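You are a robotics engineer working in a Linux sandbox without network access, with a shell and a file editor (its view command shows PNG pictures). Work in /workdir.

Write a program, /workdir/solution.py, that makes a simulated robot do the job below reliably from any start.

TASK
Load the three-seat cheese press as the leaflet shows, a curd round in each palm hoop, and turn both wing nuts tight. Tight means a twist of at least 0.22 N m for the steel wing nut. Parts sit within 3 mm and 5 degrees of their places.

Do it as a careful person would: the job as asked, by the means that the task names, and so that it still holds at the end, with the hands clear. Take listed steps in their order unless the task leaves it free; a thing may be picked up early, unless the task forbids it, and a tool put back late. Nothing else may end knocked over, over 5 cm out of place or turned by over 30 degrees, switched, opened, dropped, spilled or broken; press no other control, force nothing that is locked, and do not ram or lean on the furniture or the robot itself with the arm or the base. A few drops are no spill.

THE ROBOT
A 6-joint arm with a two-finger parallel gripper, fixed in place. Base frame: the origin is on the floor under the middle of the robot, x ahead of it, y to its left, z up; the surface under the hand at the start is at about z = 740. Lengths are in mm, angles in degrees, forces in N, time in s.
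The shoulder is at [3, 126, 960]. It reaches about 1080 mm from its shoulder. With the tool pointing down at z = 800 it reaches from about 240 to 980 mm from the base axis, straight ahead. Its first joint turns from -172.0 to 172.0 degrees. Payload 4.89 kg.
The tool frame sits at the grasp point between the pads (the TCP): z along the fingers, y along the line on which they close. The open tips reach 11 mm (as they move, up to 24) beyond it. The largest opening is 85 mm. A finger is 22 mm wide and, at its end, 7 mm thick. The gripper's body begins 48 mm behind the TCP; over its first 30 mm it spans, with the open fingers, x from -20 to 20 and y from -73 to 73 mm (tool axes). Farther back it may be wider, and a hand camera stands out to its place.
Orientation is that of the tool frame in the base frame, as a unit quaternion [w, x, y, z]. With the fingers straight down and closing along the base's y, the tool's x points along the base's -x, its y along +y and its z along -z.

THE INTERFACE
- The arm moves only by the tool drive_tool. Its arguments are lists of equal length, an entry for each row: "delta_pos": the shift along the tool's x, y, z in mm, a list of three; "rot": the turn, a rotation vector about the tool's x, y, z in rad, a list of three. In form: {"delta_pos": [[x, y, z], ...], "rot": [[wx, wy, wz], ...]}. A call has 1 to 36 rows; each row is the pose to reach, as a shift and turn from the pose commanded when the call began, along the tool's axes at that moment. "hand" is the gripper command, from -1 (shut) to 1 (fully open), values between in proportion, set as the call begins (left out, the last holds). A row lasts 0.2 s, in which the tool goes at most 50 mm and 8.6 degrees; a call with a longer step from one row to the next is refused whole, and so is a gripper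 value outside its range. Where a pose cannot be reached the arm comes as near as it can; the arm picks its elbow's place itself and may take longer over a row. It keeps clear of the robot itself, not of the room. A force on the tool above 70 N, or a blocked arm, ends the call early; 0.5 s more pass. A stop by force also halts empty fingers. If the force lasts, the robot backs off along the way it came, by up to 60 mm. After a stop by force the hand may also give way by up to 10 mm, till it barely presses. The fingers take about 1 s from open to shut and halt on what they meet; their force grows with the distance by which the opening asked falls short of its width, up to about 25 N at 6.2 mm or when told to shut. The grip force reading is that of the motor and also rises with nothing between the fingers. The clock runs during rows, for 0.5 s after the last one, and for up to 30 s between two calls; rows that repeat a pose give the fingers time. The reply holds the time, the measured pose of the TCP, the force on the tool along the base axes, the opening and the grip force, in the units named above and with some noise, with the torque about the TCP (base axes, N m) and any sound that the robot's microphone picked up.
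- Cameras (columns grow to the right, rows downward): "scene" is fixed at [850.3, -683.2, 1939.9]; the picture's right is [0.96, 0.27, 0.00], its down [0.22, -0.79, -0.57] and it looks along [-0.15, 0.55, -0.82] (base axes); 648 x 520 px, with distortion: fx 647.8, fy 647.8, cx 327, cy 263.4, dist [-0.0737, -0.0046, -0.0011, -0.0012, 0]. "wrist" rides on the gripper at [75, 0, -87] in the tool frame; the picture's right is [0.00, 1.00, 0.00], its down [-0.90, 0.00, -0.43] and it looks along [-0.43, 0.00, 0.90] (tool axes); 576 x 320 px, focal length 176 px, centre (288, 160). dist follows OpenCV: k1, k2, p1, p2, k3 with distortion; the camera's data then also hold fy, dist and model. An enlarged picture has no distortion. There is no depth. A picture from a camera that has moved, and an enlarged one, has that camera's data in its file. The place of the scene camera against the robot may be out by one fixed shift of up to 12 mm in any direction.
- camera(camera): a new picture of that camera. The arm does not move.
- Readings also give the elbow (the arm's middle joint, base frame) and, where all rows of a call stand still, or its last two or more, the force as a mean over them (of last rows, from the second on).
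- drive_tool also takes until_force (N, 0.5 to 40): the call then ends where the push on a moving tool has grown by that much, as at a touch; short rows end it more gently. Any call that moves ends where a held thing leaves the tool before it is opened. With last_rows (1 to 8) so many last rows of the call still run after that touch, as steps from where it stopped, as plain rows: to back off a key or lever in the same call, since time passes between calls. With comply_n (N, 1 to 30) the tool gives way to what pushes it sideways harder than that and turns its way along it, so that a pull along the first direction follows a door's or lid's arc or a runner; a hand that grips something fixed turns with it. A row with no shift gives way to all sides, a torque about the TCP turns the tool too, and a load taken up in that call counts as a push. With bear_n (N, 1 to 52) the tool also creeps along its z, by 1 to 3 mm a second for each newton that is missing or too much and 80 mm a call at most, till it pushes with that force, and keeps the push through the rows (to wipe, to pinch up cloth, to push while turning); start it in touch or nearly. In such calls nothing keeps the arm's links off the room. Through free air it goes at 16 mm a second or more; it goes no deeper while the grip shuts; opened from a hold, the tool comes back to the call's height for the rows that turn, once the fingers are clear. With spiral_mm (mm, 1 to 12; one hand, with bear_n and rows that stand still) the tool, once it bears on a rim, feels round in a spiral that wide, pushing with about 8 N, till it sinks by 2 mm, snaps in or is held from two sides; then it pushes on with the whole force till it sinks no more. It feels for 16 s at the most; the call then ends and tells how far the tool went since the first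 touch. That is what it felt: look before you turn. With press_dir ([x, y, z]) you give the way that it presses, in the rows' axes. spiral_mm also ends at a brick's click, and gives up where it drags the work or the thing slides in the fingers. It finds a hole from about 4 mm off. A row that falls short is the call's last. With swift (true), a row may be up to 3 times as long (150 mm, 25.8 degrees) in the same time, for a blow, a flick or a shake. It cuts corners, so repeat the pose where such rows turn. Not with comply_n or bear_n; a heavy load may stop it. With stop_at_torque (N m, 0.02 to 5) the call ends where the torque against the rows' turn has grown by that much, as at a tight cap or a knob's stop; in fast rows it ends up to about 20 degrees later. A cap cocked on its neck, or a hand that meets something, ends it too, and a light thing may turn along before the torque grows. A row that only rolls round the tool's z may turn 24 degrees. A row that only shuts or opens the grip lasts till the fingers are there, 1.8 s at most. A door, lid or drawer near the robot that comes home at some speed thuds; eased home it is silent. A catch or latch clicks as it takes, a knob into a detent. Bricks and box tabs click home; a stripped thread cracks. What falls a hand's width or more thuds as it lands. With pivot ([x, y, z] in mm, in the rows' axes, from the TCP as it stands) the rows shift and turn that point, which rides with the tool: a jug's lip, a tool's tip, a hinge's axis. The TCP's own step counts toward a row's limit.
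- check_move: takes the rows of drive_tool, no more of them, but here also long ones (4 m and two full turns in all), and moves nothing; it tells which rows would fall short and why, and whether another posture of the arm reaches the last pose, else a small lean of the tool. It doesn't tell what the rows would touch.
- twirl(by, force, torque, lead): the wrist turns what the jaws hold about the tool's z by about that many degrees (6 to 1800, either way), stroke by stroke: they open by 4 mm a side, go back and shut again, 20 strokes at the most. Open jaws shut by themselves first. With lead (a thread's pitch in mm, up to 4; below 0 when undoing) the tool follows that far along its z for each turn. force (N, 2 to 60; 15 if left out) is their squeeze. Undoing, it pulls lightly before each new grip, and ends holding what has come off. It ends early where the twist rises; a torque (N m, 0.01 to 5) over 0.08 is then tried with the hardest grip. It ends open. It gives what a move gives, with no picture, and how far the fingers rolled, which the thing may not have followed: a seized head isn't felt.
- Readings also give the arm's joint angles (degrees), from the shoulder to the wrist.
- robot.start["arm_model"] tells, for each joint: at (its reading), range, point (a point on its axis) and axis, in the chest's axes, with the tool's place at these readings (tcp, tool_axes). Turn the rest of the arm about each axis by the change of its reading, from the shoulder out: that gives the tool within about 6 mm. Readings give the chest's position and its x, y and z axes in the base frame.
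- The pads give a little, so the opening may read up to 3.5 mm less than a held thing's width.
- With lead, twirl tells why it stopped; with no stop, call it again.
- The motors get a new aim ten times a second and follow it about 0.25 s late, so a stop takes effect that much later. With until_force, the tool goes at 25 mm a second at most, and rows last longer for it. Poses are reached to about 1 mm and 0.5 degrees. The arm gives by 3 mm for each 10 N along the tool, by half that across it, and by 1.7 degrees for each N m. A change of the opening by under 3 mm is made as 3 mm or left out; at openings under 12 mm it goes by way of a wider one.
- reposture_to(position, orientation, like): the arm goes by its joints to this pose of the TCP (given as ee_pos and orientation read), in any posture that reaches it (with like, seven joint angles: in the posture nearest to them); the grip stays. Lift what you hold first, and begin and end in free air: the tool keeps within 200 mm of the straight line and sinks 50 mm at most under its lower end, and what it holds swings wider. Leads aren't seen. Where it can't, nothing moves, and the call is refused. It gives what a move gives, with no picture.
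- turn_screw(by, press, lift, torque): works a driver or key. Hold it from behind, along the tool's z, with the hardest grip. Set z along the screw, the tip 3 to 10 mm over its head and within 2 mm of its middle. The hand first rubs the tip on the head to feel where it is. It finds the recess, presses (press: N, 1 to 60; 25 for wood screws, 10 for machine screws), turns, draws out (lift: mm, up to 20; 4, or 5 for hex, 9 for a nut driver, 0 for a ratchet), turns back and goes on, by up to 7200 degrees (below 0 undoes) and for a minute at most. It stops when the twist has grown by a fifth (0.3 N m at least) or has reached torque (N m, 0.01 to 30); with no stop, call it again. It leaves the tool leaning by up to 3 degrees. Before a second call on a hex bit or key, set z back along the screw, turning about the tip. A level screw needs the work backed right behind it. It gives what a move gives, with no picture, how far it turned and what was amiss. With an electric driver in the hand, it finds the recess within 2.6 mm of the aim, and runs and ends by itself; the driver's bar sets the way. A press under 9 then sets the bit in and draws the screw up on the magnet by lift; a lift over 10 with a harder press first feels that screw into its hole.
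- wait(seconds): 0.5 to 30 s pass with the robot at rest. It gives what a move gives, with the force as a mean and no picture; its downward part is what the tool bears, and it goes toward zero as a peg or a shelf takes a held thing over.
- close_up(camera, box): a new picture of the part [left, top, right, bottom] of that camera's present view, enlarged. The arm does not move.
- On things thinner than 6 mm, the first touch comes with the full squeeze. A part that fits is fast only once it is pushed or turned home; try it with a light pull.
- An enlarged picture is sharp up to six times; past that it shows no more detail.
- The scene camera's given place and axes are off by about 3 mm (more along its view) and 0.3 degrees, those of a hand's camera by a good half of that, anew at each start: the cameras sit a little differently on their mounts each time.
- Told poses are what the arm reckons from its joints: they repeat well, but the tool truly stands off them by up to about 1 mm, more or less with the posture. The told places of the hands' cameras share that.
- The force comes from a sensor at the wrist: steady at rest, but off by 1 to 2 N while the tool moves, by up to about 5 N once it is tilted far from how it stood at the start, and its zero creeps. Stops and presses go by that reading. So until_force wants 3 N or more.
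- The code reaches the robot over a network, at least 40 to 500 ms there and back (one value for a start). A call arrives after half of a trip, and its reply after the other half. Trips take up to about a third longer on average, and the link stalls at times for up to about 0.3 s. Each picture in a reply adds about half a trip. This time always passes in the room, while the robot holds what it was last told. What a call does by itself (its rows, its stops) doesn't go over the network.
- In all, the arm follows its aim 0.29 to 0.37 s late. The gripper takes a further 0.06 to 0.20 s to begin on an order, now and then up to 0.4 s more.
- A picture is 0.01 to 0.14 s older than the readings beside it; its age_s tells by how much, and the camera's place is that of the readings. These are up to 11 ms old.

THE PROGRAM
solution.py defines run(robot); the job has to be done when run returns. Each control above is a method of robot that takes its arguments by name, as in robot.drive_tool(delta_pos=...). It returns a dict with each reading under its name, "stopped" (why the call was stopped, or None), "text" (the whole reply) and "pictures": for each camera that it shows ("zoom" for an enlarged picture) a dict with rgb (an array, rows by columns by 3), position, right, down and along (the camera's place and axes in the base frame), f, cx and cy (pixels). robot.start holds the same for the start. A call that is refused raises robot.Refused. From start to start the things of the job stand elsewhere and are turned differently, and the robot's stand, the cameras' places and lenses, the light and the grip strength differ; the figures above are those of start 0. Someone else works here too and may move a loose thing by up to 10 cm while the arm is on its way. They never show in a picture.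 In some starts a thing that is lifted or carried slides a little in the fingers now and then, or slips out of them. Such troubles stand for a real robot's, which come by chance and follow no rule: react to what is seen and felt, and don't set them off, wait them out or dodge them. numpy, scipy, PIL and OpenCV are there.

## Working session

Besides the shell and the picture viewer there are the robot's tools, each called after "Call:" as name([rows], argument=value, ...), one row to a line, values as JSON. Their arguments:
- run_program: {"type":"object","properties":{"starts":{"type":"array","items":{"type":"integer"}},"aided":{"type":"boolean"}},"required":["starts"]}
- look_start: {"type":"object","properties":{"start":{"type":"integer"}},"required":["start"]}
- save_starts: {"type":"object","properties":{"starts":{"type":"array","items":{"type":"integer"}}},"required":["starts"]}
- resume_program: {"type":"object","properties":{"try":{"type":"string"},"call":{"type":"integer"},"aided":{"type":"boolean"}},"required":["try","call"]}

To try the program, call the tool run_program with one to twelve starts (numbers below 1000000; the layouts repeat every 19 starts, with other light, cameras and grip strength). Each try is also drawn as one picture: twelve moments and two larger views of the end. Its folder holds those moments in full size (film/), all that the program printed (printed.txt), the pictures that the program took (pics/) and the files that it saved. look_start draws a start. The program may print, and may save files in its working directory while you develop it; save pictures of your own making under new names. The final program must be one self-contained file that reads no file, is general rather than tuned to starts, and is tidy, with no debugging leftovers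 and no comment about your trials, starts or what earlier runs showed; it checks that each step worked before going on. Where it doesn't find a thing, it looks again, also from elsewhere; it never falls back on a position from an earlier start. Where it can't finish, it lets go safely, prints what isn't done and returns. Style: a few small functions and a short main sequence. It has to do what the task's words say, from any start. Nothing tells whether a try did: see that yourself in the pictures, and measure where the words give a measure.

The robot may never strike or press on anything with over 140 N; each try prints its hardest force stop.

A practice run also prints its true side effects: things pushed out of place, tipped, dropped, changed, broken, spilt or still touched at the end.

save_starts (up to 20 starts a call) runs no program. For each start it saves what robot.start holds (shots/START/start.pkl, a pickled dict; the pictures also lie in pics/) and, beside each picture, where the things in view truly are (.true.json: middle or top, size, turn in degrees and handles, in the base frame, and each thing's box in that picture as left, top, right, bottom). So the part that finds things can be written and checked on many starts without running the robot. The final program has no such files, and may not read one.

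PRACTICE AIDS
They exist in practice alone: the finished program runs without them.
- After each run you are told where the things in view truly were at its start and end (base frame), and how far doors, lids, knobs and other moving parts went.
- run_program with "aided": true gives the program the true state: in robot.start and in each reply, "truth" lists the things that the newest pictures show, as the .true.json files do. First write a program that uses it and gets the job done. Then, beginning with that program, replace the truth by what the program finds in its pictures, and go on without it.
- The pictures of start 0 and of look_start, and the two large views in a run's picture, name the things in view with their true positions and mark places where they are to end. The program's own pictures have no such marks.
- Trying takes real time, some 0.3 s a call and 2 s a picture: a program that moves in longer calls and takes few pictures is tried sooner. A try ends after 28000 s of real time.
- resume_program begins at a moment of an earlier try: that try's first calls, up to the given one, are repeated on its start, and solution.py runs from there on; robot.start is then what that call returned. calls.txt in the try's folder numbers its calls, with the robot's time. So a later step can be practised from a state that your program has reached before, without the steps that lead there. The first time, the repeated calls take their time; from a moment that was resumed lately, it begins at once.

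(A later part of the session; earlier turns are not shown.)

```bash
cd /workdir; grep -B1 "  stroke" runs/019_start0/trace.txt | grep -v "^--" | sed -e "s/stopped in row \([0-9]*\).*/STOP \1/" | cut -c1-210 | tail -24
```

```text
    t=750.4 p=[446.7, 10.7, 901.6] e=[0.0, 0.5, -1.2] F=[3.4, 0.5, 2.9] T=[0.08, 0.05, 0.01] w=4.0 gf=21.9 q6=170.0 {'bear_n': 3, 'stop_at_torque': 0.12}  
  stroke 0.12 turned 340 stopped False height 122.0
    t=772.4 p=[446.1, 10.9, 901.4] e=[0.0, 0.4, -1.1] F=[3.4, 0.8, 2.6] T=[0.06, 0.05, 0.01] w=4.0 gf=21.5 q6=170.2 {'bear_n': 3, 'stop_at_torque': 0.12}  
  stroke 0.12 turned 340 stopped False height 120.8
    t=796.5 p=[681.3, 121.1, 903.8] e=[0.1, 0.0, -1.3] F=[-0.3, -1.0, 2.6] T=[0.09, 0.06, 0.02] w=4.0 gf=21.6 q6=170.1 {'bear_n': 3, 'stop_at_torque': 0.12}  
  stroke 0.12 turned 341 stopped False height 124.3
    t=819.1 p=[681.1, 121.4, 903.0] e=[-0.1, 0.2, -1.3] F=[0.4, -0.7, 3.1] T=[0.08, 0.07, 0.02] w=4.0 gf=21.7 q6=169.8 {'bear_n': 3, 'stop_at_torque': 0.12}  
  stroke 0.12 turned 340 stopped False height 123.1
    t=841.3 p=[681.6, 121.5, 902.5] e=[-0.1, 0.0, -1.2] F=[0.3, -1.1, 2.9] T=[-0.02, 0.05, 0.02] w=4.0 gf=21.1 q6=169.8 {'bear_n': 3, 'stop_at_torque': 0.12}  
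  stroke 0.12 turned 340 stopped False height 122.0
    t=863.1 p=[681.4, 121.4, 900.2] e=[0.1, 0.2, -1.3] F=[-0.3, -0.4, 3.1] T=[0.01, 0.02, 0.05] w=4.0 gf=21.5 q6=170.1 {'bear_n': 3, 'stop_at_torque': 0.12}  
  stroke 0.12 turned 340 stopped False height 120.8
    t=889.5 p=[446.1, 10.6, 900.2] e=[-0.1, 0.0, -1.2] F=[0.3, -0.5, 3.6] T=[0.07, 0.1, 0.05] w=4.0 gf=21.2 q6=169.9 {'bear_n': 3, 'stop_at_torque': 0.12}  
  stroke 0.12 turned 340 stopped False height 119.6
    t=913.1 p=[681.7, 121.6, 899.1] e=[0.0, 0.6, -1.3] F=[0.1, -0.1, 2.5] T=[-0.02, 0.06, 0.1] w=4.0 gf=21.4 q6=169.9 {'bear_n': 3, 'stop_at_torque': 0.12}  
  stroke 0.12 turned 340 stopped False height 119.6
    t=929.3 p=[446.9, 9.8, 900.8] e=[-0.8, -1.2, 0.0] F=[-2.8, -3.9, 1.6] T=[-0.05, 0.13, -0.08] w=4.0 gf=21.3 q6=-163.4 {'bear_n': 3, 'stop_at_torque': 0.12} STOP 3
  stroke 0.12 turned 7 stopped True height 119.6
    t=943.3 p=[681.4, 121.2, 900.1] e=[0.1, -0.2, 0.0] F=[0.4, -0.1, 0.7] T=[0.0, 0.07, -0.43] w=4.5 gf=21.4 q6=-168.6 {'bear_n': 3, 'stop_at_torque': 0.12} STOP 2
  stroke 0.12 turned 2 stopped True height 119.6
    t=957.3 p=[446.3, 11.0, 900.4] e=[0.3, 0.5, 0.0] F=[0.5, 0.5, 0.3] T=[0.07, 0.01, 0.01] w=4.0 gf=20.9 q6=-160.0 {'stop_at_torque': 0.33} STOP 4
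  stroke 0.33 turned 3 stopped True height 119.6
    t=971.4 p=[681.9, 121.4, 899.9] e=[0.1, 0.3, 0.0] F=[0.3, 0.1, 0.5] T=[-0.04, 0.02, 0.07] w=4.0 gf=21.4 q6=-166.5 {'stop_at_torque': 0.33} STOP 3
  stroke 0.33 turned 2 stopped True height 119.6
```

```bash
cd /workdir; grep -B4 "MISHAP the fingers met" runs/019_start7/trace.txt | cut -c1-230; tail -62 runs/019_start0/calls.txt | cut -c1-100 | head -24; grep -n "t=8[6-9][0-9]\.\|t=9[0-4][0-9]\." runs/019_start0/trace.txt | cut -c1-175 | sed -n 4,30p
```

```text
  travel cost 27 height 204
    t=403.9 p=[657.8, -352.4, 912.0] e=[-0.4, 0.6, 0.6] F=[0.0, -1.3, -0.5] T=[0.09, -0.04, 0.01] w=47.9 gf=0.2 q6=-138.0 {'hand': 0.12941176470588234}  
    t=405.3 p=[658.3, -353.8, 813.5] e=[0.1, -0.8, -0.3] F=[0.3, -1.2, -0.4] T=[0.08, -0.01, -0.02] w=47.9 gf=0.0 q6=-138.0 {'hand': 0.12941176470588234}  
    t=409.5 p=[658.2, -364.0, 794.2] e=[0.0, -11.0, 25.4] F=[-0.4, -0.2, 0.0] T=[0.0, -0.07, 0.02] w=47.9 gf=0.1 q6=-139.5 {'until_force': 4.0} stopped in row 13: the arm was blocked (forearm on something outside); {'the forearm l
  MISHAP the fingers met something beside a beam
351 831.4 s drive_tool
352 833.0 s drive_tool
353 841.3 s drive_tool
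354 842.9 s drive_tool
355 843.9 s drive_tool
356 847.9 s drive_tool
357 849.7 s drive_tool
358 849.9 s close_up
359 853.6 s drive_tool
360 855.4 s drive_tool
361 863.1 s drive_tool
362 864.5 s drive_tool
363 865.5 s drive_tool
364 869.4 s drive_tool
365 872.8 s drive_tool
366 873.0 s close_up
367 876.7 s drive_tool
368 878.5 s drive_tool
369 889.5 s drive_tool
370 891.1 s drive_tool
371 892.1 s drive_tool
372 896.0 s drive_tool
373 899.2 s drive_tool
374 899.4 s close_up
616:    t=869.4 p=[681.1, 121.8, 927.6] e=[-0.2, 0.5, 0.7] F=[0.2, -0.3, -0.4] T=[0.03, 0.03, 0.0] w=20.0 gf=0.1 q6=-170.0   
618:    t=872.8 p=[446.0, 10.9, 929.1] e=[-0.0, 0.3, 0.2] F=[0.7, -0.3, 0.1] T=[0.04, 0.1, -0.01] w=26.0 gf=0.1 q6=-169.7 {'hand': -0.388235294117647}  
621:    t=876.7 p=[446.4, 10.8, 901.5] e=[0.2, 0.1, 0.6] F=[0.3, -0.4, 0.2] T=[0.04, 0.03, -0.01] w=26.0 gf=0.0 q6=-170.3 {'until_force': 4.0}  
622:    t=878.5 p=[446.2, 10.6, 901.4] e=[0.0, 0.0, 0.0] F=[-0.8, -1.3, 0.5] T=[-0.05, 0.09, -0.05] w=4.0 gf=21.3 q6=-170.3   
623:    t=889.5 p=[446.1, 10.6, 900.2] e=[-0.1, 0.0, -1.2] F=[0.3, -0.5, 3.6] T=[0.07, 0.1, 0.05] w=4.0 gf=21.2 q6=169.9 {'bear_n': 3, 'stop_at_torque': 0.12}  
625:    t=891.1 p=[446.0, 10.7, 899.3] e=[0.0, 0.0, 0.0] F=[0.4, -0.3, 0.0] T=[0.03, 0.06, 0.0] w=20.0 gf=0.0 q6=170.0 20.0  
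626:    t=892.1 p=[446.2, 10.6, 928.1] e=[0.2, -0.1, 0.8] F=[0.2, -0.2, 0.1] T=[0.01, 0.01, -0.03] w=20.0 gf=0.0 q6=170.0   
627:    t=896.0 p=[446.2, 10.7, 927.8] e=[0.0, 0.1, -0.3] F=[0.8, -0.3, -0.1] T=[0.04, 0.11, -0.01] w=20.0 gf=0.0 q6=-170.0   
629:    t=899.2 p=[681.6, 122.0, 928.8] e=[0.2, 0.3, -0.1] F=[0.2, -0.4, -0.2] T=[0.05, 0.02, -0.02] w=26.0 gf=0.0 q6=-169.7 {'hand': -0.388235294117647}  
632:    t=903.1 p=[681.7, 120.8, 900.4] e=[0.2, -0.8, -0.5] F=[0.4, -0.1, 0.4] T=[0.0, 0.04, -0.01] w=26.0 gf=0.0 q6=-170.2 {'until_force': 4.0}  
633:    t=905.0 p=[681.7, 121.0, 900.4] e=[0.0, 0.0, 0.0] F=[0.2, 0.9, 0.6] T=[-0.03, 0.03, -0.04] w=4.0 gf=21.5 q6=-170.2   
634:    t=913.1 p=[681.7, 121.6, 899.1] e=[0.0, 0.6, -1.3] F=[0.1, -0.1, 2.5] T=[-0.02, 0.06, 0.1] w=4.0 gf=21.4 q6=169.9 {'bear_n': 3, 'stop_at_torque': 0.12}  
636:    t=914.5 p=[681.6, 121.5, 898.1] e=[0.0, 0.0, 0.0] F=[0.4, -0.2, 0.2] T=[0.01, 0.06, -0.02] w=20.0 gf=0.1 q6=169.9 20.0  
637:    t=915.5 p=[681.5, 121.4, 925.7] e=[-0.1, -0.1, -0.4] F=[0.2, -0.1, 0.1] T=[0.02, 0.03, -0.03] w=20.0 gf=0.1 q6=169.9   
638:    t=919.5 p=[681.4, 121.4, 925.9] e=[-0.1, 0.0, 0.2] F=[0.4, -0.3, -0.4] T=[0.05, 0.05, -0.03] w=20.0 gf=0.0 q6=-170.1   
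640:    t=922.7 p=[446.1, 11.8, 926.9] e=[-0.1, 1.1, -0.8] F=[0.6, 0.1, 0.1] T=[-0.01, 0.1, -0.02] w=26.0 gf=0.1 q6=-169.8 {'hand': -0.388235294117647}  
643:    t=926.4 p=[446.8, 10.2, 900.6] e=[0.2, -0.4, 0.9] F=[0.6, -0.4, 0.1] T=[0.03, 0.1, -0.02] w=26.0 gf=0.1 q6=-170.0 {'until_force': 4.0}  
644:    t=928.2 p=[447.7, 11.0, 900.8] e=[0.0, 0.0, 0.0] F=[3.8, 3.0, 0.1] T=[0.09, 0.05, 0.05] w=4.0 gf=20.8 q6=-170.1   
645:    t=929.3 p=[446.9, 9.8, 900.8] e=[-0.8, -1.2, 0.0] F=[-2.8, -3.9, 1.6] T=[-0.05, 0.13, -0.08] w=4.0 gf=21.3 q6=-163.4 {'bear_n': 3, 'stop_at_torque': 0.12} stopped in r
647:    t=931.3 p=[446.8, 9.7, 900.8] e=[0.0, 0.0, 0.0] F=[0.5, 0.0, -0.1] T=[-0.02, 0.09, -0.02] w=20.0 gf=0.0 q6=-164.3 20.0  
648:    t=932.3 p=[447.5, 11.3, 928.2] e=[0.7, 1.6, -0.6] F=[0.4, -0.1, -0.1] T=[0.01, 0.08, -0.03] w=20.0 gf=0.0 q6=-164.0   
649:    t=933.3 p=[447.7, 11.3, 929.0] e=[0.2, 0.0, 0.8] F=[0.2, -0.2, -0.2] T=[0.03, 0.01, -0.02] w=20.0 gf=0.0 q6=-170.1   
651:    t=936.9 p=[681.5, 121.6, 928.3] e=[-0.0, -0.0, 0.6] F=[0.1, -0.4, 0.1] T=[0.06, 0.0, -0.02] w=26.0 gf=0.0 q6=-169.8 {'hand': -0.388235294117647}  
654:    t=940.8 p=[681.4, 121.4, 900.2] e=[0.0, -0.2, 0.5] F=[0.2, 0.0, 0.3] T=[0.01, 0.03, -0.01] w=26.0 gf=0.0 q6=-170.3 {'until_force': 4.0}  
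655:    t=942.4 p=[681.3, 121.4, 900.1] e=[0.0, 0.0, 0.0] F=[1.1, -0.6, 0.2] T=[0.05, 0.18, 0.12] w=4.0 gf=21.8 q6=-170.5   
656:    t=943.3 p=[681.4, 121.2, 900.1] e=[0.1, -0.2, 0.0] F=[0.4, -0.1, 0.7] T=[0.0, 0.07, -0.43] w=4.5 gf=21.4 q6=-168.6 {'bear_n': 3, 'stop_at_torque': 0.12} stopped in row
658:    t=944.9 p=[681.4, 121.3, 900.1] e=[0.0, 0.0, 0.0] F=[0.3, 0.1, 0.1] T=[0.0, 0.05, -0.03] w=20.8 gf=0.0 q6=-169.8 20.5  
```

```bash
cd /workdir && ls && wc -l src/* && cat src/a_geom.py src/b_arm.py
```

```text
build.py
dev.py
dev2.py
ds.py
e1.py
e2.py
e3.py
e4.py
e5.py
e6.py
ed.py
geo1.py
geo2.py
geo3.py
geo4.py
lib0.py
lib1.py
mont.py
old
ortho.py
pics
runs
shots
show.py
solution.py
src
st1.py
start0
t1.py
t10.py
t11.py
t12.py
t13.py
t14.py
t15.py
t16.py
t2.py
t3.py
t4.py
t5.py
t6.py
t7.py
t8.py
t9.py
tmp
tr.sh
   80 src/a_geom.py
  118 src/b_arm.py
  128 src/c_plan.py
  217 src/d_fit.py
  113 src/e_chart.py
   82 src/f_eye.py
  191 src/f_sight.py
  324 src/g_job.py
   26 src/t_log.py
 1279 total
"""Loads the three-seat cheese press and tightens its wing nuts. Units: mm, degrees, N."""
from collections import namedtuple
from dataclasses import dataclass

import cv2
import numpy as np
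from scipy import ndimage
from scipy.spatial.transform import Rotation

TABLE = 740.0
CRUISE = TABLE + 205
SEATS = (-80.0, 0.0, 80.0)
STUDS = (-130.0, 130.0)
STUD_TOP = 129.3
UP = np.array([0.0, 0.0, 1.0])


class Mishap(Exception):
    """Something went amiss; the step is worth another try."""


class Trouble(Exception):
    """A step that could not be brought off."""


# ---------------------------------------------------------------- poses (4 x 4 matrices)

def shift(x=0.0, y=0.0, z=0.0):
    pose = np.eye(4)
    pose[:3, 3] = x, y, z
    return pose


def spin(axis, degrees):
    pose = np.eye(4)
    pose[:3, :3] = Rotation.from_euler(axis, degrees, degrees=True).as_matrix()
    return pose


def moved(pose, points):
    return np.asarray(points, float) @ pose[:3, :3].T + pose[:3, 3]


def turn_between(a, b):
    return Rotation.from_matrix(a[:3, :3].T @ b[:3, :3]).as_rotvec()


def heading(vector):
    return np.degrees(np.arctan2(vector[1], vector[0]))


def tilt_of(pose):
    return np.degrees(np.arccos(np.clip(pose[2, 2], -1, 1)))


def apart(a, b):
    return np.hypot(*(a[:2, 3] - b[:2, 3]))


def raised(pose, by):
    return shift(z=by) @ pose


def at_height(pose, z):
    return raised(pose, z - pose[2, 3])


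DOWN = spin('y', 180)
inverse = np.linalg.inv


def attitude(yaw, lean=0.0):
    """Fingers down with the camera behind as seen along yaw; a lean swings the tips forward."""
    return spin('z', yaw) @ spin('y', -lean) @ DOWN


def tip(opening):
    """How far the fingertips reach beyond the TCP."""
    return np.sqrt(57.15 ** 2 - (opening / 2 - 4.9) ** 2) - 32.0


# ---------------------------------------------------------------- the arm

class Arm:
    """Straight moves, long moves and the gripper, in the base frame."""
    SIDE, WRIST, OFFSET = 133.7, 242.0, 100.0

    def __init__(self, robot):
        self.robot = robot
        self.hub = np.add(robot.start['chest position'], robot.start['arm_model']['point'][0])
        self.held = None
        self.note(robot.start)

    def note(self, reply):
        self.reply = reply
        self.pose = shift(*reply['ee_pos'])
        self.pose[:3, :3] = Rotation.from_quat(np.roll(reply['orientation'], -1)).as_matrix()
        self.opening = reply['grip_width']
        return reply

    def bearing(self, pose):
        return heading(pose[:2, 3] - self.hub[:2])

    def posture(self, pose):
        """A pose as swing, wrist radius, TCP height, pitch, roll and turn of the last joint."""
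        wrist = pose[:3, 3] - self.WRIST * pose[:3, 2] - self.hub
        out = np.sqrt(max(wrist[0] ** 2 + wrist[1] ** 2 - self.SIDE ** 2, 1.0))
        swing = (heading(wrist) - heading((out, self.SIDE)) + 180) % 360 - 180
        hand = Rotation.from_matrix((spin('z', -swing) @ pose @ DOWN)[:3, :3])
        return np.r_[swing, out, pose[2, 3], hand.as_euler('YXZ', degrees=True)]

    def pose_of(self, posture):
        swing, out, z, *hand = posture
        pose = shift(*self.hub) @ spin('z', swing) @ shift(out, self.SIDE) @ spin('YXZ', hand) @ DOWN
        return at_height(pose @ shift(z=self.WRIST), z)

    def reaches(self, pose, spare=0.0):
        swing, out, z, pitch, _, roll = self.posture(pose)
        rise = z - self.WRIST * pose[2, 2] - self.hub[2] + self.OFFSET * np.sin(np.radians(pitch))
        span = np.hypot(out - self.OFFSET * np.cos(np.radians(pitch)), rise)
        return 185 + spare < span < 806 - spare and out > 200 and abs(swing) < 160 and abs(roll) < 171

    def let_go(self):
        """Notes that the held part has left the fingers here."""
        if self.held:
            part, hold = self.held
            part.pose, self.held = self.pose @ hold, None

    def drive(self, poses, **options):
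        """Runs through the poses; tells whether a stop that was asked for came."""
        for first in range(0, len(poses), 36):
            rows, opening = poses[first:first + 36], self.opening
            stop = self.note(self.robot.drive_tool(
                delta_pos=[(inverse(self.pose) @ row)[:3, 3].tolist() for row in rows],
                rot=[turn_between(self.pose, row).tolist() for row in rows], **options))['stopped']
            trace('drive', self, rows[-1], options)  #dbg
            if stop and 'left the tool' in stop:
                self.note(self.robot.wait(seconds=1))
                if abs(self.opening - opening) > 2.5 or self.reply['grip_force'] < 0.7:
                    self.let_go()
                raise Mishap('a part has slipped')
            if not options.keys() - {'hand'} and (stop or np.linalg.norm((self.pose - rows[-1])[:3, 3]) > 8):
                raise Mishap(stop or 'the arm fell short')
            if stop:
                return True
        return False

    @staticmethod
    def line(start, end, step=45.0, turn=8.0):
        way, rotation = end[:3, 3] - start[:3, 3], turn_between(start, end)
        count = int(max(np.linalg.norm(way) / step, np.degrees(np.linalg.norm(rotation)) / turn)) + 1
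        poses = [shift(*(way * k / count)) @ start for k in range(1, count + 1)]
        for k, pose in enumerate(poses, 1):
            pose[:3, :3] = start[:3, :3] @ Rotation.from_rotvec(rotation * k / count).as_matrix()
        return poses

    def go(self, pose, step=40.0):
        self.drive(self.line(self.pose, pose, step))

    def route(self, pose, height, reach=560):
        """Poses at a height from over the hand to over a pose; on the way the wrist draws in to a reach."""
        stations = [self.posture(at_height(end, height)) for end in (self.pose, self.pose, pose, pose)]
        for station in stations[1:3]:
            station[1] = np.clip(station[1], 300, reach)
        poses = [at_height(self.pose, height)]
        for a, b in zip(stations, stations[1:]):
            count = int(np.abs((b - a) / (1.2, 15, 15, 2, 2, 3)).max() + 0.9)
            poses += [self.pose_of(a + (b - a) * k / count) for k in range(1, count + 1)]
        return poses + [at_height(pose, height)]

    def follow(self, route, pose, step=42.0, opening=0):
        """Rises to a route, follows it and sinks to a pose, without cutting those two corners."""
        rows = self.line(self.pose, route[0], step) + route[:1]
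        for here, ahead in zip(route, route[1:]):
            if len(self.line(rows[-1], ahead, step, 7.5)) > 1:
                rows += self.line(rows[-1], here, step)
        rows += self.line(rows[-1], route[-1], step) + self.line(route[-1], route[-1]) + self.line(route[-1], pose, step)
        self.drive(rows, **({'hand': opening / 42.5 - 1} if opening else {}))

    def roll(self, by, step=22.0, **options):
        """Turns the hand about its own axis, clockwise from above; tells whether a stop came."""
        angles = np.linspace(0, by, int(abs(by) / step) + 2)[1:]
        return self.drive([self.pose @ spin('z', angle) for angle in angles], **options)

    def rise(self):
        self.go(at_height(self.pose, max(CRUISE, self.pose[2, 3])))

    def grip(self, opening):
        self.note(self.robot.drive_tool(delta_pos=[[0, 0, 0]] * 2, rot=[[0, 0, 0]] * 2, hand=opening / 42.5 - 1))
        trace('grip', self, self.pose, opening)  #dbg

    def lower(self, pose, slow_at, force=4.0):
        """Sinks to a pose, creeping near the given heights; tells whether something was touched."""
        heights = [self.pose[2, 3]]
        while heights[-1] > pose[2, 3]:
            near = min(abs(heights[-1] - 1 - z) for z in slow_at)
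            heights.append(max(heights[-1] - np.clip(near / 2, 1.2, 5.0), pose[2, 3]))
        return self.drive([at_height(pose, z) for z in heights[1:] or heights], until_force=force)
```

```bash
cd /workdir && cat src/c_plan.py src/g_job.py
```

```text
# ---------------------------------------------------------------- the parts

def ring(radius, z, x=0.0):
    angles = np.arange(40) * np.pi / 20
    return np.column_stack([x + radius * np.cos(angles), radius * np.sin(angles), np.full(40, z)])


def box(xs, ys, zs):
    return np.stack(np.meshgrid(xs, ys, zs), -1).reshape(-1, 3).astype(float)


def drum(radius, low, high, bevel):
    return np.vstack([ring(radius - bevel, low), ring(radius, low + bevel),
                      ring(radius, high - bevel), ring(radius - bevel, high)])


def plank(x, y, high, bevel):
    return np.vstack([box((bevel - x, x - bevel), (bevel - y, y - bevel), (0, high)),
                      box((-x, x), (-y, y), (bevel, high - bevel))])


WING = np.array([(x, y, z) for x, z in ((10.4, 1.4), (22, 13), (23, 20.7), (19, 25), (13, 23), (6.6, 13))
                 for y in (-2.1, 2.1)])
PETALS = [moved(spin('z', turn), [(2, 0, 21), (11.6, -3.2, 21), (23, 0, 21), (11.6, 3.2, 21)]) for turn in range(0, 360, 60)]
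SOLIDS = {
    'bed': [plank(152, 55, 28, 1)],
    'seat': [ring(32.5, 28)],
    'stud': [drum(4, 107, STUD_TOP, 0.5)],
    'beam': [plank(150, 16, 20, 0.4)],
    'board': [plank(105, 40, 10, 0.5)],
    'follower': [drum(25.5, 0, 14, 1), drum(12.5, 13, 36, 1)],
    'hoop': [drum(29.6, 0, 43.6, 1.5)],
    'curd': [drum(25, 0, 29.8, 3.6)],
    'collar': [drum(12.9, 0, 11.5, 1.1)],
    'nut': [np.vstack([ring(10, 0), ring(7.5, 13)]), WING, WING * (-1, 1, 1)],
}
MARKS = {
    'bed': [moved(shift(seat), petal) for seat in SEATS for petal in PETALS],
    'seat': PETALS,
    'hoop': [ring(27.5, 43.2)],
    'beam': [ring(5.5, 19, stud) for stud in STUDS],
    'follower': [ring(12.2, 35.6)],
    'collar': [ring(5.9, 11.8), ring(12.6, 11)],
    'nut': [ring(4.1, 13), ring(7.5, 13)],
}

# count; half sizes and rounding of the footprint; height; colour against the table; tilts in which it can rest
Kind = namedtuple('Kind', 'count half round height tint tilts')
KINDS = {
    'bed': Kind(1, (152, 55), 0, 28, (0.40, -0.35), (0,)),
    'seat': Kind(0, (0, 0), 32.5, 28, (0.40, -0.35), (0,)),
    'stud': Kind(0, (0, 0), 4, STUD_TOP, (0.13, -0.10), (0,)),
    'beam': Kind(1, (150, 16), 0, 20, (0.43, -0.19), (0,)),
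    'board': Kind(1, (105, 40), 0, 10, (0.14, -0.13), (0,)),
    'follower': Kind(3, (0, 0), 25.5, 36, (0.33, -0.37), (0, 20, 90, 120, 180)),
    'hoop': Kind(3, (0, 0), 29.5, 44, (0.23, -0.35), (0, 20, 90)),
    'curd': Kind(3, (0, 0), 25, 30, (0.16, -0.18), (0, 20, 90)),
    'collar': Kind(2, (0, 0), 13, 12, (0.32, -0.53), (0, 25, 90)),
    'nut': Kind(2, (13, 0), 10, 25, (0.13, -0.10), (103, 0)),
}


def rests(name, tilts, levels=(0,), yaws=None):
    """The poses in which a part can rest at these levels, with its middle over the origin."""
    poses = []
    for tilt in tilts:
        pose = spin('x', tilt) @ shift(z=-KINDS[name].height / 2)
        pose = raised(pose, TABLE - moved(pose, np.vstack(SOLIDS[name]))[:, 2].min())
        turns = range(0, 360, 45 if tilt < 45 else 15) if tilt % 180 else range(0, 180, 10) if KINDS[name].half[0] else (0,)
        poses += [raised(spin('z', yaw) @ pose, level) for level in levels for yaw in (turns if yaws is None else yaws)]
    return poses


@dataclass(eq=False)
class Part:
    """A thing and its pose: origin in the middle of its base, z along its axis."""
    name: str
    pose: np.ndarray
    loaded: bool = False

    @property
    def kind(self):
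        return KINDS[self.name]

    @property
    def lying(self):
        return tilt_of(self.pose) > 45

    @property
    def middle(self):
        return self.pose @ shift(z=self.kind.height / 2)

    @property
    def points(self):
        return moved(self.pose, np.vstack(SOLIDS[self.name]))

    @property
    def shell(self):
        """Points that leave no wide gaps round the part's lower edge."""
        x, y = self.kind.half
        return moved(self.pose, box(np.linspace(-x, x, 21), (-y, y), (0,))) if y else self.points[::3]

    def overlaps(self, other):
        return self.name == other.name and np.linalg.norm((self.middle - other.middle)[:3, 3]) < 20

    def gap(self, points):
        """Distance of points from the upright prism that holds the part."""
        middle = self.middle
        local = moved(inverse(shift(*middle[:3, 3]) @ spin('z', heading(middle[:, 0]))), points)
        beside = np.linalg.norm(np.maximum(np.abs(local[..., :2]) - self.kind.half, 0), axis=-1) - self.kind.round
        gap = np.maximum(beside, points[..., 2] - self.points[:, 2].max())
        if self.name == 'bed':
            stud = np.hypot(np.abs(local[..., 0]) - STUDS[1], local[..., 1]) - 10
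            gap = np.minimum(gap, np.maximum(stud, points[..., 2] - TABLE - STUD_TOP))
        return gap


def hand_points(opening):
    """Points on the outside of the fingers, and of the hand behind them, in the tool frame."""
    end, pad = tip(opening), opening / 2
    fingers = [(x, side * (pad + y), end - back) for x in (-11, 0, 11) for side in (-1, 1)
               for y, back in ((0, 0), (7, 0), (9, 18), (22, 37))]
    body = [(x, y, z) for x, z in ((-20, -48), (20, -48), (-25, -80), (25, -80)) for y in np.linspace(-1, 1, 9) * (63 + opening / 8)]
    body += [(x, y, z) for x in (-67, -45, 60, 80, 97) for y in (-20, 0, 20) for z in (-82, -120)]
    body += [(r * np.cos(a), r * np.sin(a), z) for r, z in ((42, -95), (45, -160), (62, -215), (62, -290))
             for a in np.arange(12) * np.pi / 6]
    return np.array(fingers), np.array(body)

# ---------------------------------------------------------------- handling

# width in the fingers; heights of the tips and of their lowest corner; width and place along the axis when lying
Grip = namedtuple('Grip', 'width tips floor across spot')
GRIPS = {
    'hoop': Grip(59, 22, 2, 59, 32),
    'curd': Grip(50, 18, 13, 50, 25),
    'follower': Grip(26, 18, 16, 51, 17),
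    'beam': Grip(32, 4, 2, 20, 10),
    'collar': Grip(26, 2.5, 1.5, 26, 17),
    'nut': Grip(4.5, 15, 15, 46, 19.5),
}
# the part and its pose, as it is to be held; the tool's pose; the angle between their axes
Grasp = namedtuple('Grasp', 'part base pose width slant')


def grasps(part):
    """The ways to take a part."""
    grip, tilt = GRIPS[part.name], tilt_of(part.pose)
    bases = [part.pose if tilt > 5 else shift(*part.pose[:3, 3]) @ spin('z', heading(part.pose[:, 0]))]
    if part.lying and part.name in ('hoop', 'curd', 'collar'):
        bases.append(part.pose @ shift(z=part.kind.height) @ spin('x', 180))
    for base in bases:
        frame, (width, tips, floor) = base, grip[:3]
        if part.lying:
            spot = moved(base, (0, 0, grip.spot))
            frame = shift(*spot[:2], max(spot[2] - 13, part.points[:, 2].min() + 1.5)) @ spin('z', heading(base[:, 2]))
            width, tips, floor = grip.across, 0, 0
        elif not part.kind.half[0]:
            frame = base @ spin('z', heading(base[2]))
        for yaw in (0, 180) if part.kind.half[0] or 5 < tilt < 175 else range(0, 360, 15):
            for lean in (0, 10, -10, 20, -20, 32, -32, 45, -45):
                edge = 11 * lean / 45
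                lift = max(tips, floor + (11 - abs(edge)) * abs(np.sin(np.radians(lean))))
                pose = frame @ shift(z=lift) @ attitude(yaw, lean) @ shift(-edge, 0, -tip(width))
                yield Grasp(part, base, pose, width, tilt_of(inverse(base) @ pose @ DOWN))


class Hand:
    """Picks parts up, stands them upright and puts them down."""

    def __init__(self, bench):
        self.bench, self.arm, self.strength, self.tried = bench, bench.arm, 30.0, []

    def choose(self, parts):
        """The grasp with the most room and the least slant, and the opening to come with."""
        arm, options = self.arm, []
        for part in parts:
            ways = [way for way in grasps(part) if arm.reaches(way.pose) and arm.reaches(at_height(way.pose, CRUISE))]
            costs = [(5 + way.slant / 20 + max(way.slant - 45, 0) / 4) * (way.slant > 3) + abs(arm.posture(way.pose)[5]) / 120 +
                     np.linalg.norm(turn_between(arm.pose, way.pose)) / 4 + apart(way.pose, arm.pose) / 300 +
                     sum(3 for pose in self.tried if np.abs((pose - way.pose)[:3] * (20, 20, 20, 1)).max() < 5) for way in ways]
            for play in (16, 8) if ways else ():
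                rooms = self.bench.room([way.pose for way in ways], ways[0].width + play, part)
                options += [(min(room, play / 2 + 2) + 3 * min(room, 0) - cost, room, way, way.width + play)
                            for room, cost, way in zip(rooms, costs, ways)]
        if not options:
            raise Trouble(f'a {parts[0].name} is out of reach')
        merit, room, way, opening = max(options, key=lambda option: option[0])
        say('  grasp', way.part.name, np.round(way.pose[:3, 3]), 'merit', round(merit, 1), 'room', round(room), 'slant', round(way.slant), 'roll', round(arm.posture(way.pose)[5]), 'opening', opening)  #dbg
        return way, opening

    def sight(self, name):
        """Goes over a loose part and looks at it, searching for it if it has gone. Returns the part."""
        for _ in range(6):
            way, opening = self.choose([part for part in self.bench.named(name) if not part.loaded])
            was = way.part.middle
            self.bench.hover(was, heading(way.pose[:, 1]) - 90, opening=opening)
            if not self.bench.look(way.part, 24):
                self.bench.search(way.part)
            elif apart(was, way.part.middle) < 15:
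                return way.part
        raise Trouble(f'a {name} is not to be found')

    def take(self, way, opening):
        """Comes down round a part, feeling for anything in the way, and grips it."""
        arm, part = self.arm, way.part
        top = part.points[:, 2].max() - moved(way.pose, hand_points(opening)[0])[:, 2].min() + way.pose[2, 3]
        self.bench.travel(at_height(way.pose, max(top + 14, way.pose[2, 3] + 45)), opening, max(arm.pose[2, 3], top + 14))
        self.tried.append(way.pose)
        if arm.lower(way.pose, [top, way.pose[2, 3]]) and arm.pose[2, 3] > way.pose[2, 3] + 2:
            raise Mishap(f'the fingers met something beside a {part.name}')
        if part.name == 'curd':
            for squeeze in (45, 58):
                arm.grip(54)
                arm.grip(48.7 - squeeze / self.strength)
                if arm.reply['grip_force'] > 2:
                    break
        else:
            arm.grip(0)
            self.strength = arm.reply['grip_force']
        if abs(arm.opening - way.width) > 4 or arm.reply['grip_force'] < 0.7:
            raise Mishap(f'the fingers missed a {part.name}')
        hold = inverse(arm.pose) @ way.base
        hold[1, 3] = 0
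        arm.held = part, hold if way.slant > 3 else shift(*hold[:3, 3]) @ DOWN

    def fetch(self, name):
        """Ends with a part of this kind square in the fingers."""
        for _ in range(4):
            way, opening = self.choose([self.sight(name)])
            self.take(way, opening)
            if way.slant <= 3:
                return
            self.set_aside()
        raise Mishap(f'a {name} does not stand upright')

    def release(self):
        self.arm.let_go()
        self.arm.grip(min(self.arm.opening + 16, 85))

    def set_aside(self):
        """Puts the held part down in the open, as upright as a lean of the hand can make it."""
        arm, bench, (part, hold) = self.arm, self.bench, self.arm.held
        lean = np.clip(np.degrees(np.arctan2(-hold[0, 2], -hold[2, 2])), -45, 45)
        held, fingers = Part(part.name, attitude(0, lean) @ hold), moved(attitude(0, lean), hand_points(arm.opening)[0])
        rest = shift(*-held.middle[:2, 3], -min(held.points[:, 2].min(), fingers[:, 2].min() - 1)) @ attitude(0, lean)
        spots = box(*(np.arange(-360, 361, 30),) * 2, (0,)) + at_height(arm.pose @ hold, TABLE)[:3, 3]
        clear = np.min([other.gap(spots) for other in bench.beside(part)] + [bench.chart.read(bench.chart.bare, spots) - 45], 0)
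        merits = np.minimum(clear, 65) - np.linalg.norm(spots - arm.pose[:3, 3], axis=1) / 15
        options = []
        for k in [k for k in np.argsort(-merits) if all(arm.reaches(shift(*spots[k][:2], z) @ attitude(arm.bearing(shift(*spots[k]))), 20)
                                                        for z in (TABLE + 25, CRUISE))][:25]:
            poses = [shift(*spots[k]) @ spin('z', yaw) @ rest for yaw in range(0, 360, 30)]
            options += [(merits[k] + 5 * min(room, 15) - np.linalg.norm(turn_between(arm.pose, pose)) * 4, pose)
                        for pose, room in zip(poses, bench.room(poses, arm.opening + 16, part, hold)) if arm.reaches(pose)]
        if not options:
            raise Trouble(f'there is no free place for a {part.name}')
        merit, pose = max(options, key=lambda option: option[0])
        say('  aside', np.round((pose @ hold)[:3, 3]), 'tilt', round(tilt_of(pose @ hold)), 'merit', round(merit))  #dbg
        bench.travel(raised(pose, 20))
        arm.lower(raised(pose, -4), [pose[2, 3]])
        self.release()
        arm.rise()

    def recover(self):
        """Ends with the hand empty and raised."""
        for _ in range(3):
            try:
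                if self.arm.held:
                    self.set_aside()
                else:
                    self.release()
                    self.arm.rise()
                return
            except Mishap as mishap:
                say('  again', mishap)  #dbg
        raise Trouble('the hand does not come free')


# ---------------------------------------------------------------- the job

# place along the bed; heights of a part's base where it enters, where it is let go and where it ends; what is under it
Slot = namedtuple('Slot', 'name along rim release rest under')
SLOTS = [*(Slot('hoop', seat, 28, 21, 21, 'seat') for seat in SEATS),
         *(Slot('curd', seat, 65, 49, 21, 'hoop') for seat in SEATS),
         *(Slot('follower', seat, 65, 51, 51, 'hoop') for seat in SEATS),
         Slot('beam', 0, STUD_TOP, 87, 87, 'follower'),
         *(Slot('collar', stud, STUD_TOP, 107, 107, 'stud') for stud in STUDS),
         *(Slot('nut', stud, STUD_TOP, 126.4, 125.5, 'collar') for stud in STUDS)]
PITCH, WOUND, SNUG, TIGHT = 1.25, 170.0, 0.12, 0.33


class Press:
    """Loads the press and tightens it."""

    def __init__(self, bench):
        self.bench, self.arm, self.hand = bench, bench.arm, Hand(bench)

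    def place(self, slot, height):
        return self.bench.bed.pose @ shift(slot.along, 0, height)

    def goal(self, slot, turn):
        return self.place(slot, slot.release) @ spin('z', turn) @ inverse(self.arm.held[1])

    def go_beside(self, slot):
        """Carries the held part to the side of the bed, next to its slot. Returns the turn it has there."""
        arm, bench, (part, hold) = self.arm, self.bench, self.arm.held
        turns, options = (0, 180), []
        if slot.name == 'nut':
            turns = [WOUND - 22 - arm.posture(self.goal(slot, 0))[5]]
        for turn in turns:
            goal = self.goal(slot, turn)
            for side in (-100, 100):
                gate = shift(*bench.bed.pose[:2, 1] * side, max(slot.rim + 12, 58) - slot.release) @ goal
                if arm.reaches(goal) and arm.reaches(gate):
                    lack = max(10 - min(bench.room([goal], arm.opening + 16, part)[0], bench.room([gate], arm.opening, part, hold)[0]), 0)
                    cost, route = bench.plan(gate)
                    options.append((cost + 3 * lack ** 2 + len(route) / 4, turn, gate))
        if not options:
            raise Trouble('the bed is out of reach')
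        _, turn, gate = min(options, key=lambda option: option[0])
        bench.travel(gate)
        return turn

    def approach(self, slot):
        """Brings the held part next to its slot and looks at both. Returns the turn it is to have."""
        turn = self.go_beside(slot)
        height = next((other.rest for other in SLOTS if other.name == slot.under), 0)
        if not self.bench.shows(Part(slot.under, self.place(slot, height))):
            self.bench.find_bed()
            turn = self.go_beside(slot)
        self.bench.look_in_hand()
        return turn

    def insert(self, slot, turn):
        """Lowers the held part into its slot, feeling for the way in if it stops short."""
        arm, limit = self.arm, max((slot.rim - slot.release) / 3, 2.3)
        for _ in range(3):
            goal = self.goal(slot, turn)
            over = raised(goal, max(slot.rim + 12, 58) - slot.release)
            arm.drive(arm.line(arm.pose, over, 25) + [over])
            arm.lower(raised(goal, -3 * (slot.name != 'curd')), [goal[2, 3], goal[2, 3] + slot.rim - slot.release])
            if arm.pose[2, 3] - goal[2, 3] > limit and slot.name != 'curd':
                arm.drive([arm.pose] * 3, bear_n=6, spiral_mm=4)
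            say('  placed', slot.name, 'high', round(arm.pose[2, 3] - goal[2, 3], 1))  #dbg
            if arm.pose[2, 3] - goal[2, 3] < limit + 5 * (slot.name == 'nut'):
                return
            arm.rise()
            self.bench.look_at_bed(0)
            self.bench.look_in_hand()
        raise Mishap(f'a {slot.name} does not go into its place')

    def confirm(self, slot, part):
        """Tells whether the part is seen to sit in its slot, and if so counts it as loaded."""
        if apart(part.pose, self.place(slot, 0)) > 30:
            return False
        local = inverse(self.bench.bed.pose) @ part.pose
        if not self.bench.look_at_bed(0):
            self.bench.find_bed()
            self.bench.hover(self.place(slot, 0), heading(self.bench.bed.pose[:, 0]))
        pose = self.place(slot, slot.rest) @ spin('z', heading(local[:, 0]) * (slot.name == 'nut'))
        part.loaded = self.bench.seated(slot.name, pose) is not None
        part.pose = pose if part.loaded else self.bench.bed.pose @ local
        return part.loaded

    def load(self, slot):
        """Fills a slot, starting afresh after a mishap. Returns the part."""
        arm = self.arm
        for _ in range(8):
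            try:
                self.hand.fetch(slot.name)
                self.insert(slot, self.approach(slot))
                if slot.name == 'nut':
                    arm.roll(arm.posture(arm.pose)[5] + WOUND, 15, bear_n=3, stop_at_torque=SNUG)
                self.hand.release()
                arm.rise()
            except Mishap as mishap:
                print('Trying again:', mishap)
                say('  MISHAP', mishap)  #dbg
                self.hand.recover()
            for part in self.bench.named(slot.name):
                if not part.loaded and self.confirm(slot, part):
                    return part
        raise Trouble(f'a {slot.name} is not in its place')

    def seize(self, nut, lead):
        """Takes a nut on its stud by the wings, with the wrist wound back for a long stroke."""
        arm, bench = self.arm, self.bench

        def grasp():
            pose = nut.pose @ shift(z=GRIPS['nut'].tips + tip(4.5)) @ DOWN
            roll = arm.posture(pose)[5]
            return pose @ spin('z', roll - min(WOUND + lead - (WOUND + lead - roll) % 180, WOUND))

        arm.roll(arm.posture(arm.pose)[5] - arm.posture(grasp())[5])
        bench.travel(raised(grasp(), 28), 26, max(arm.pose[2, 3], grasp()[2, 3] + 28))
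        seen = bench.seated('nut', nut.pose)
        if seen is None:
            raise Mishap('a nut is not on its stud')
        nut.pose = seen
        pose = grasp()
        if arm.lower(pose, [pose[2, 3] + 10, pose[2, 3]]) and arm.pose[2, 3] > pose[2, 3] + 2:
            raise Mishap('the fingers met the top of a nut')
        arm.grip(0)
        if not 2 < arm.opening < 8:
            raise Mishap('the fingers missed the wings of a nut')

    def stroke(self, nut, torque):
        """Turns a nut as far as the wrist goes, or till it takes the torque. Returns the angle if it did, else None."""
        arm = self.arm
        self.seize(nut, 22 if torque < TIGHT else 0)
        start = arm.posture(arm.pose)[5]
        if torque < TIGHT:
            stopped = arm.roll(start + WOUND, 10, bear_n=3, stop_at_torque=torque)
        else:
            stopped = arm.roll(70, 2, stop_at_torque=torque)
        turned = start - arm.posture(arm.pose)[5]
        nut.pose = shift(*nut.pose[:2, 3], nut.pose[2, 3] - PITCH * turned / 360) @ spin('z', heading(arm.pose[:, 0]))
        say('  stroke', torque, 'turned', round(turned), 'stopped', stopped, 'height', round(nut.pose[2, 3] - TABLE, 1))  #dbg
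        self.hand.release()
        arm.go(raised(arm.pose, 28))
        return turned if stopped else None

    def tighten(self, nuts):
        """Runs the nuts down and tightens them by turns, so that the beam stays level."""
        for nut in nuts:
            while nut.pose[2, 3] > TABLE + 121.2 and self.stroke(nut, SNUG) is None:
                pass
        for torque in (SNUG, TIGHT):
            for _ in range(8):
                turns = [self.stroke(nut, torque) for nut in nuts]
                if None not in turns and (torque < TIGHT or max(turns) < 20):
                    break
            else:
                raise Trouble('the nuts do not come tight')


def run(robot):
    np.set_printoptions(suppress=True)  #dbg
    bench = Bench(Arm(robot))
    press = Press(bench)
    try:
        bench.survey()
        parts = [press.load(slot) for slot in SLOTS]
        press.tighten(parts[-2:])
        bench.arm.rise()
        print('The press is loaded and tight.')
    except (Trouble, Mishap) as trouble:
        print('Not done:', trouble)
        press.hand.recover()
    finally:  #dbg
        dump()  #dbg
```

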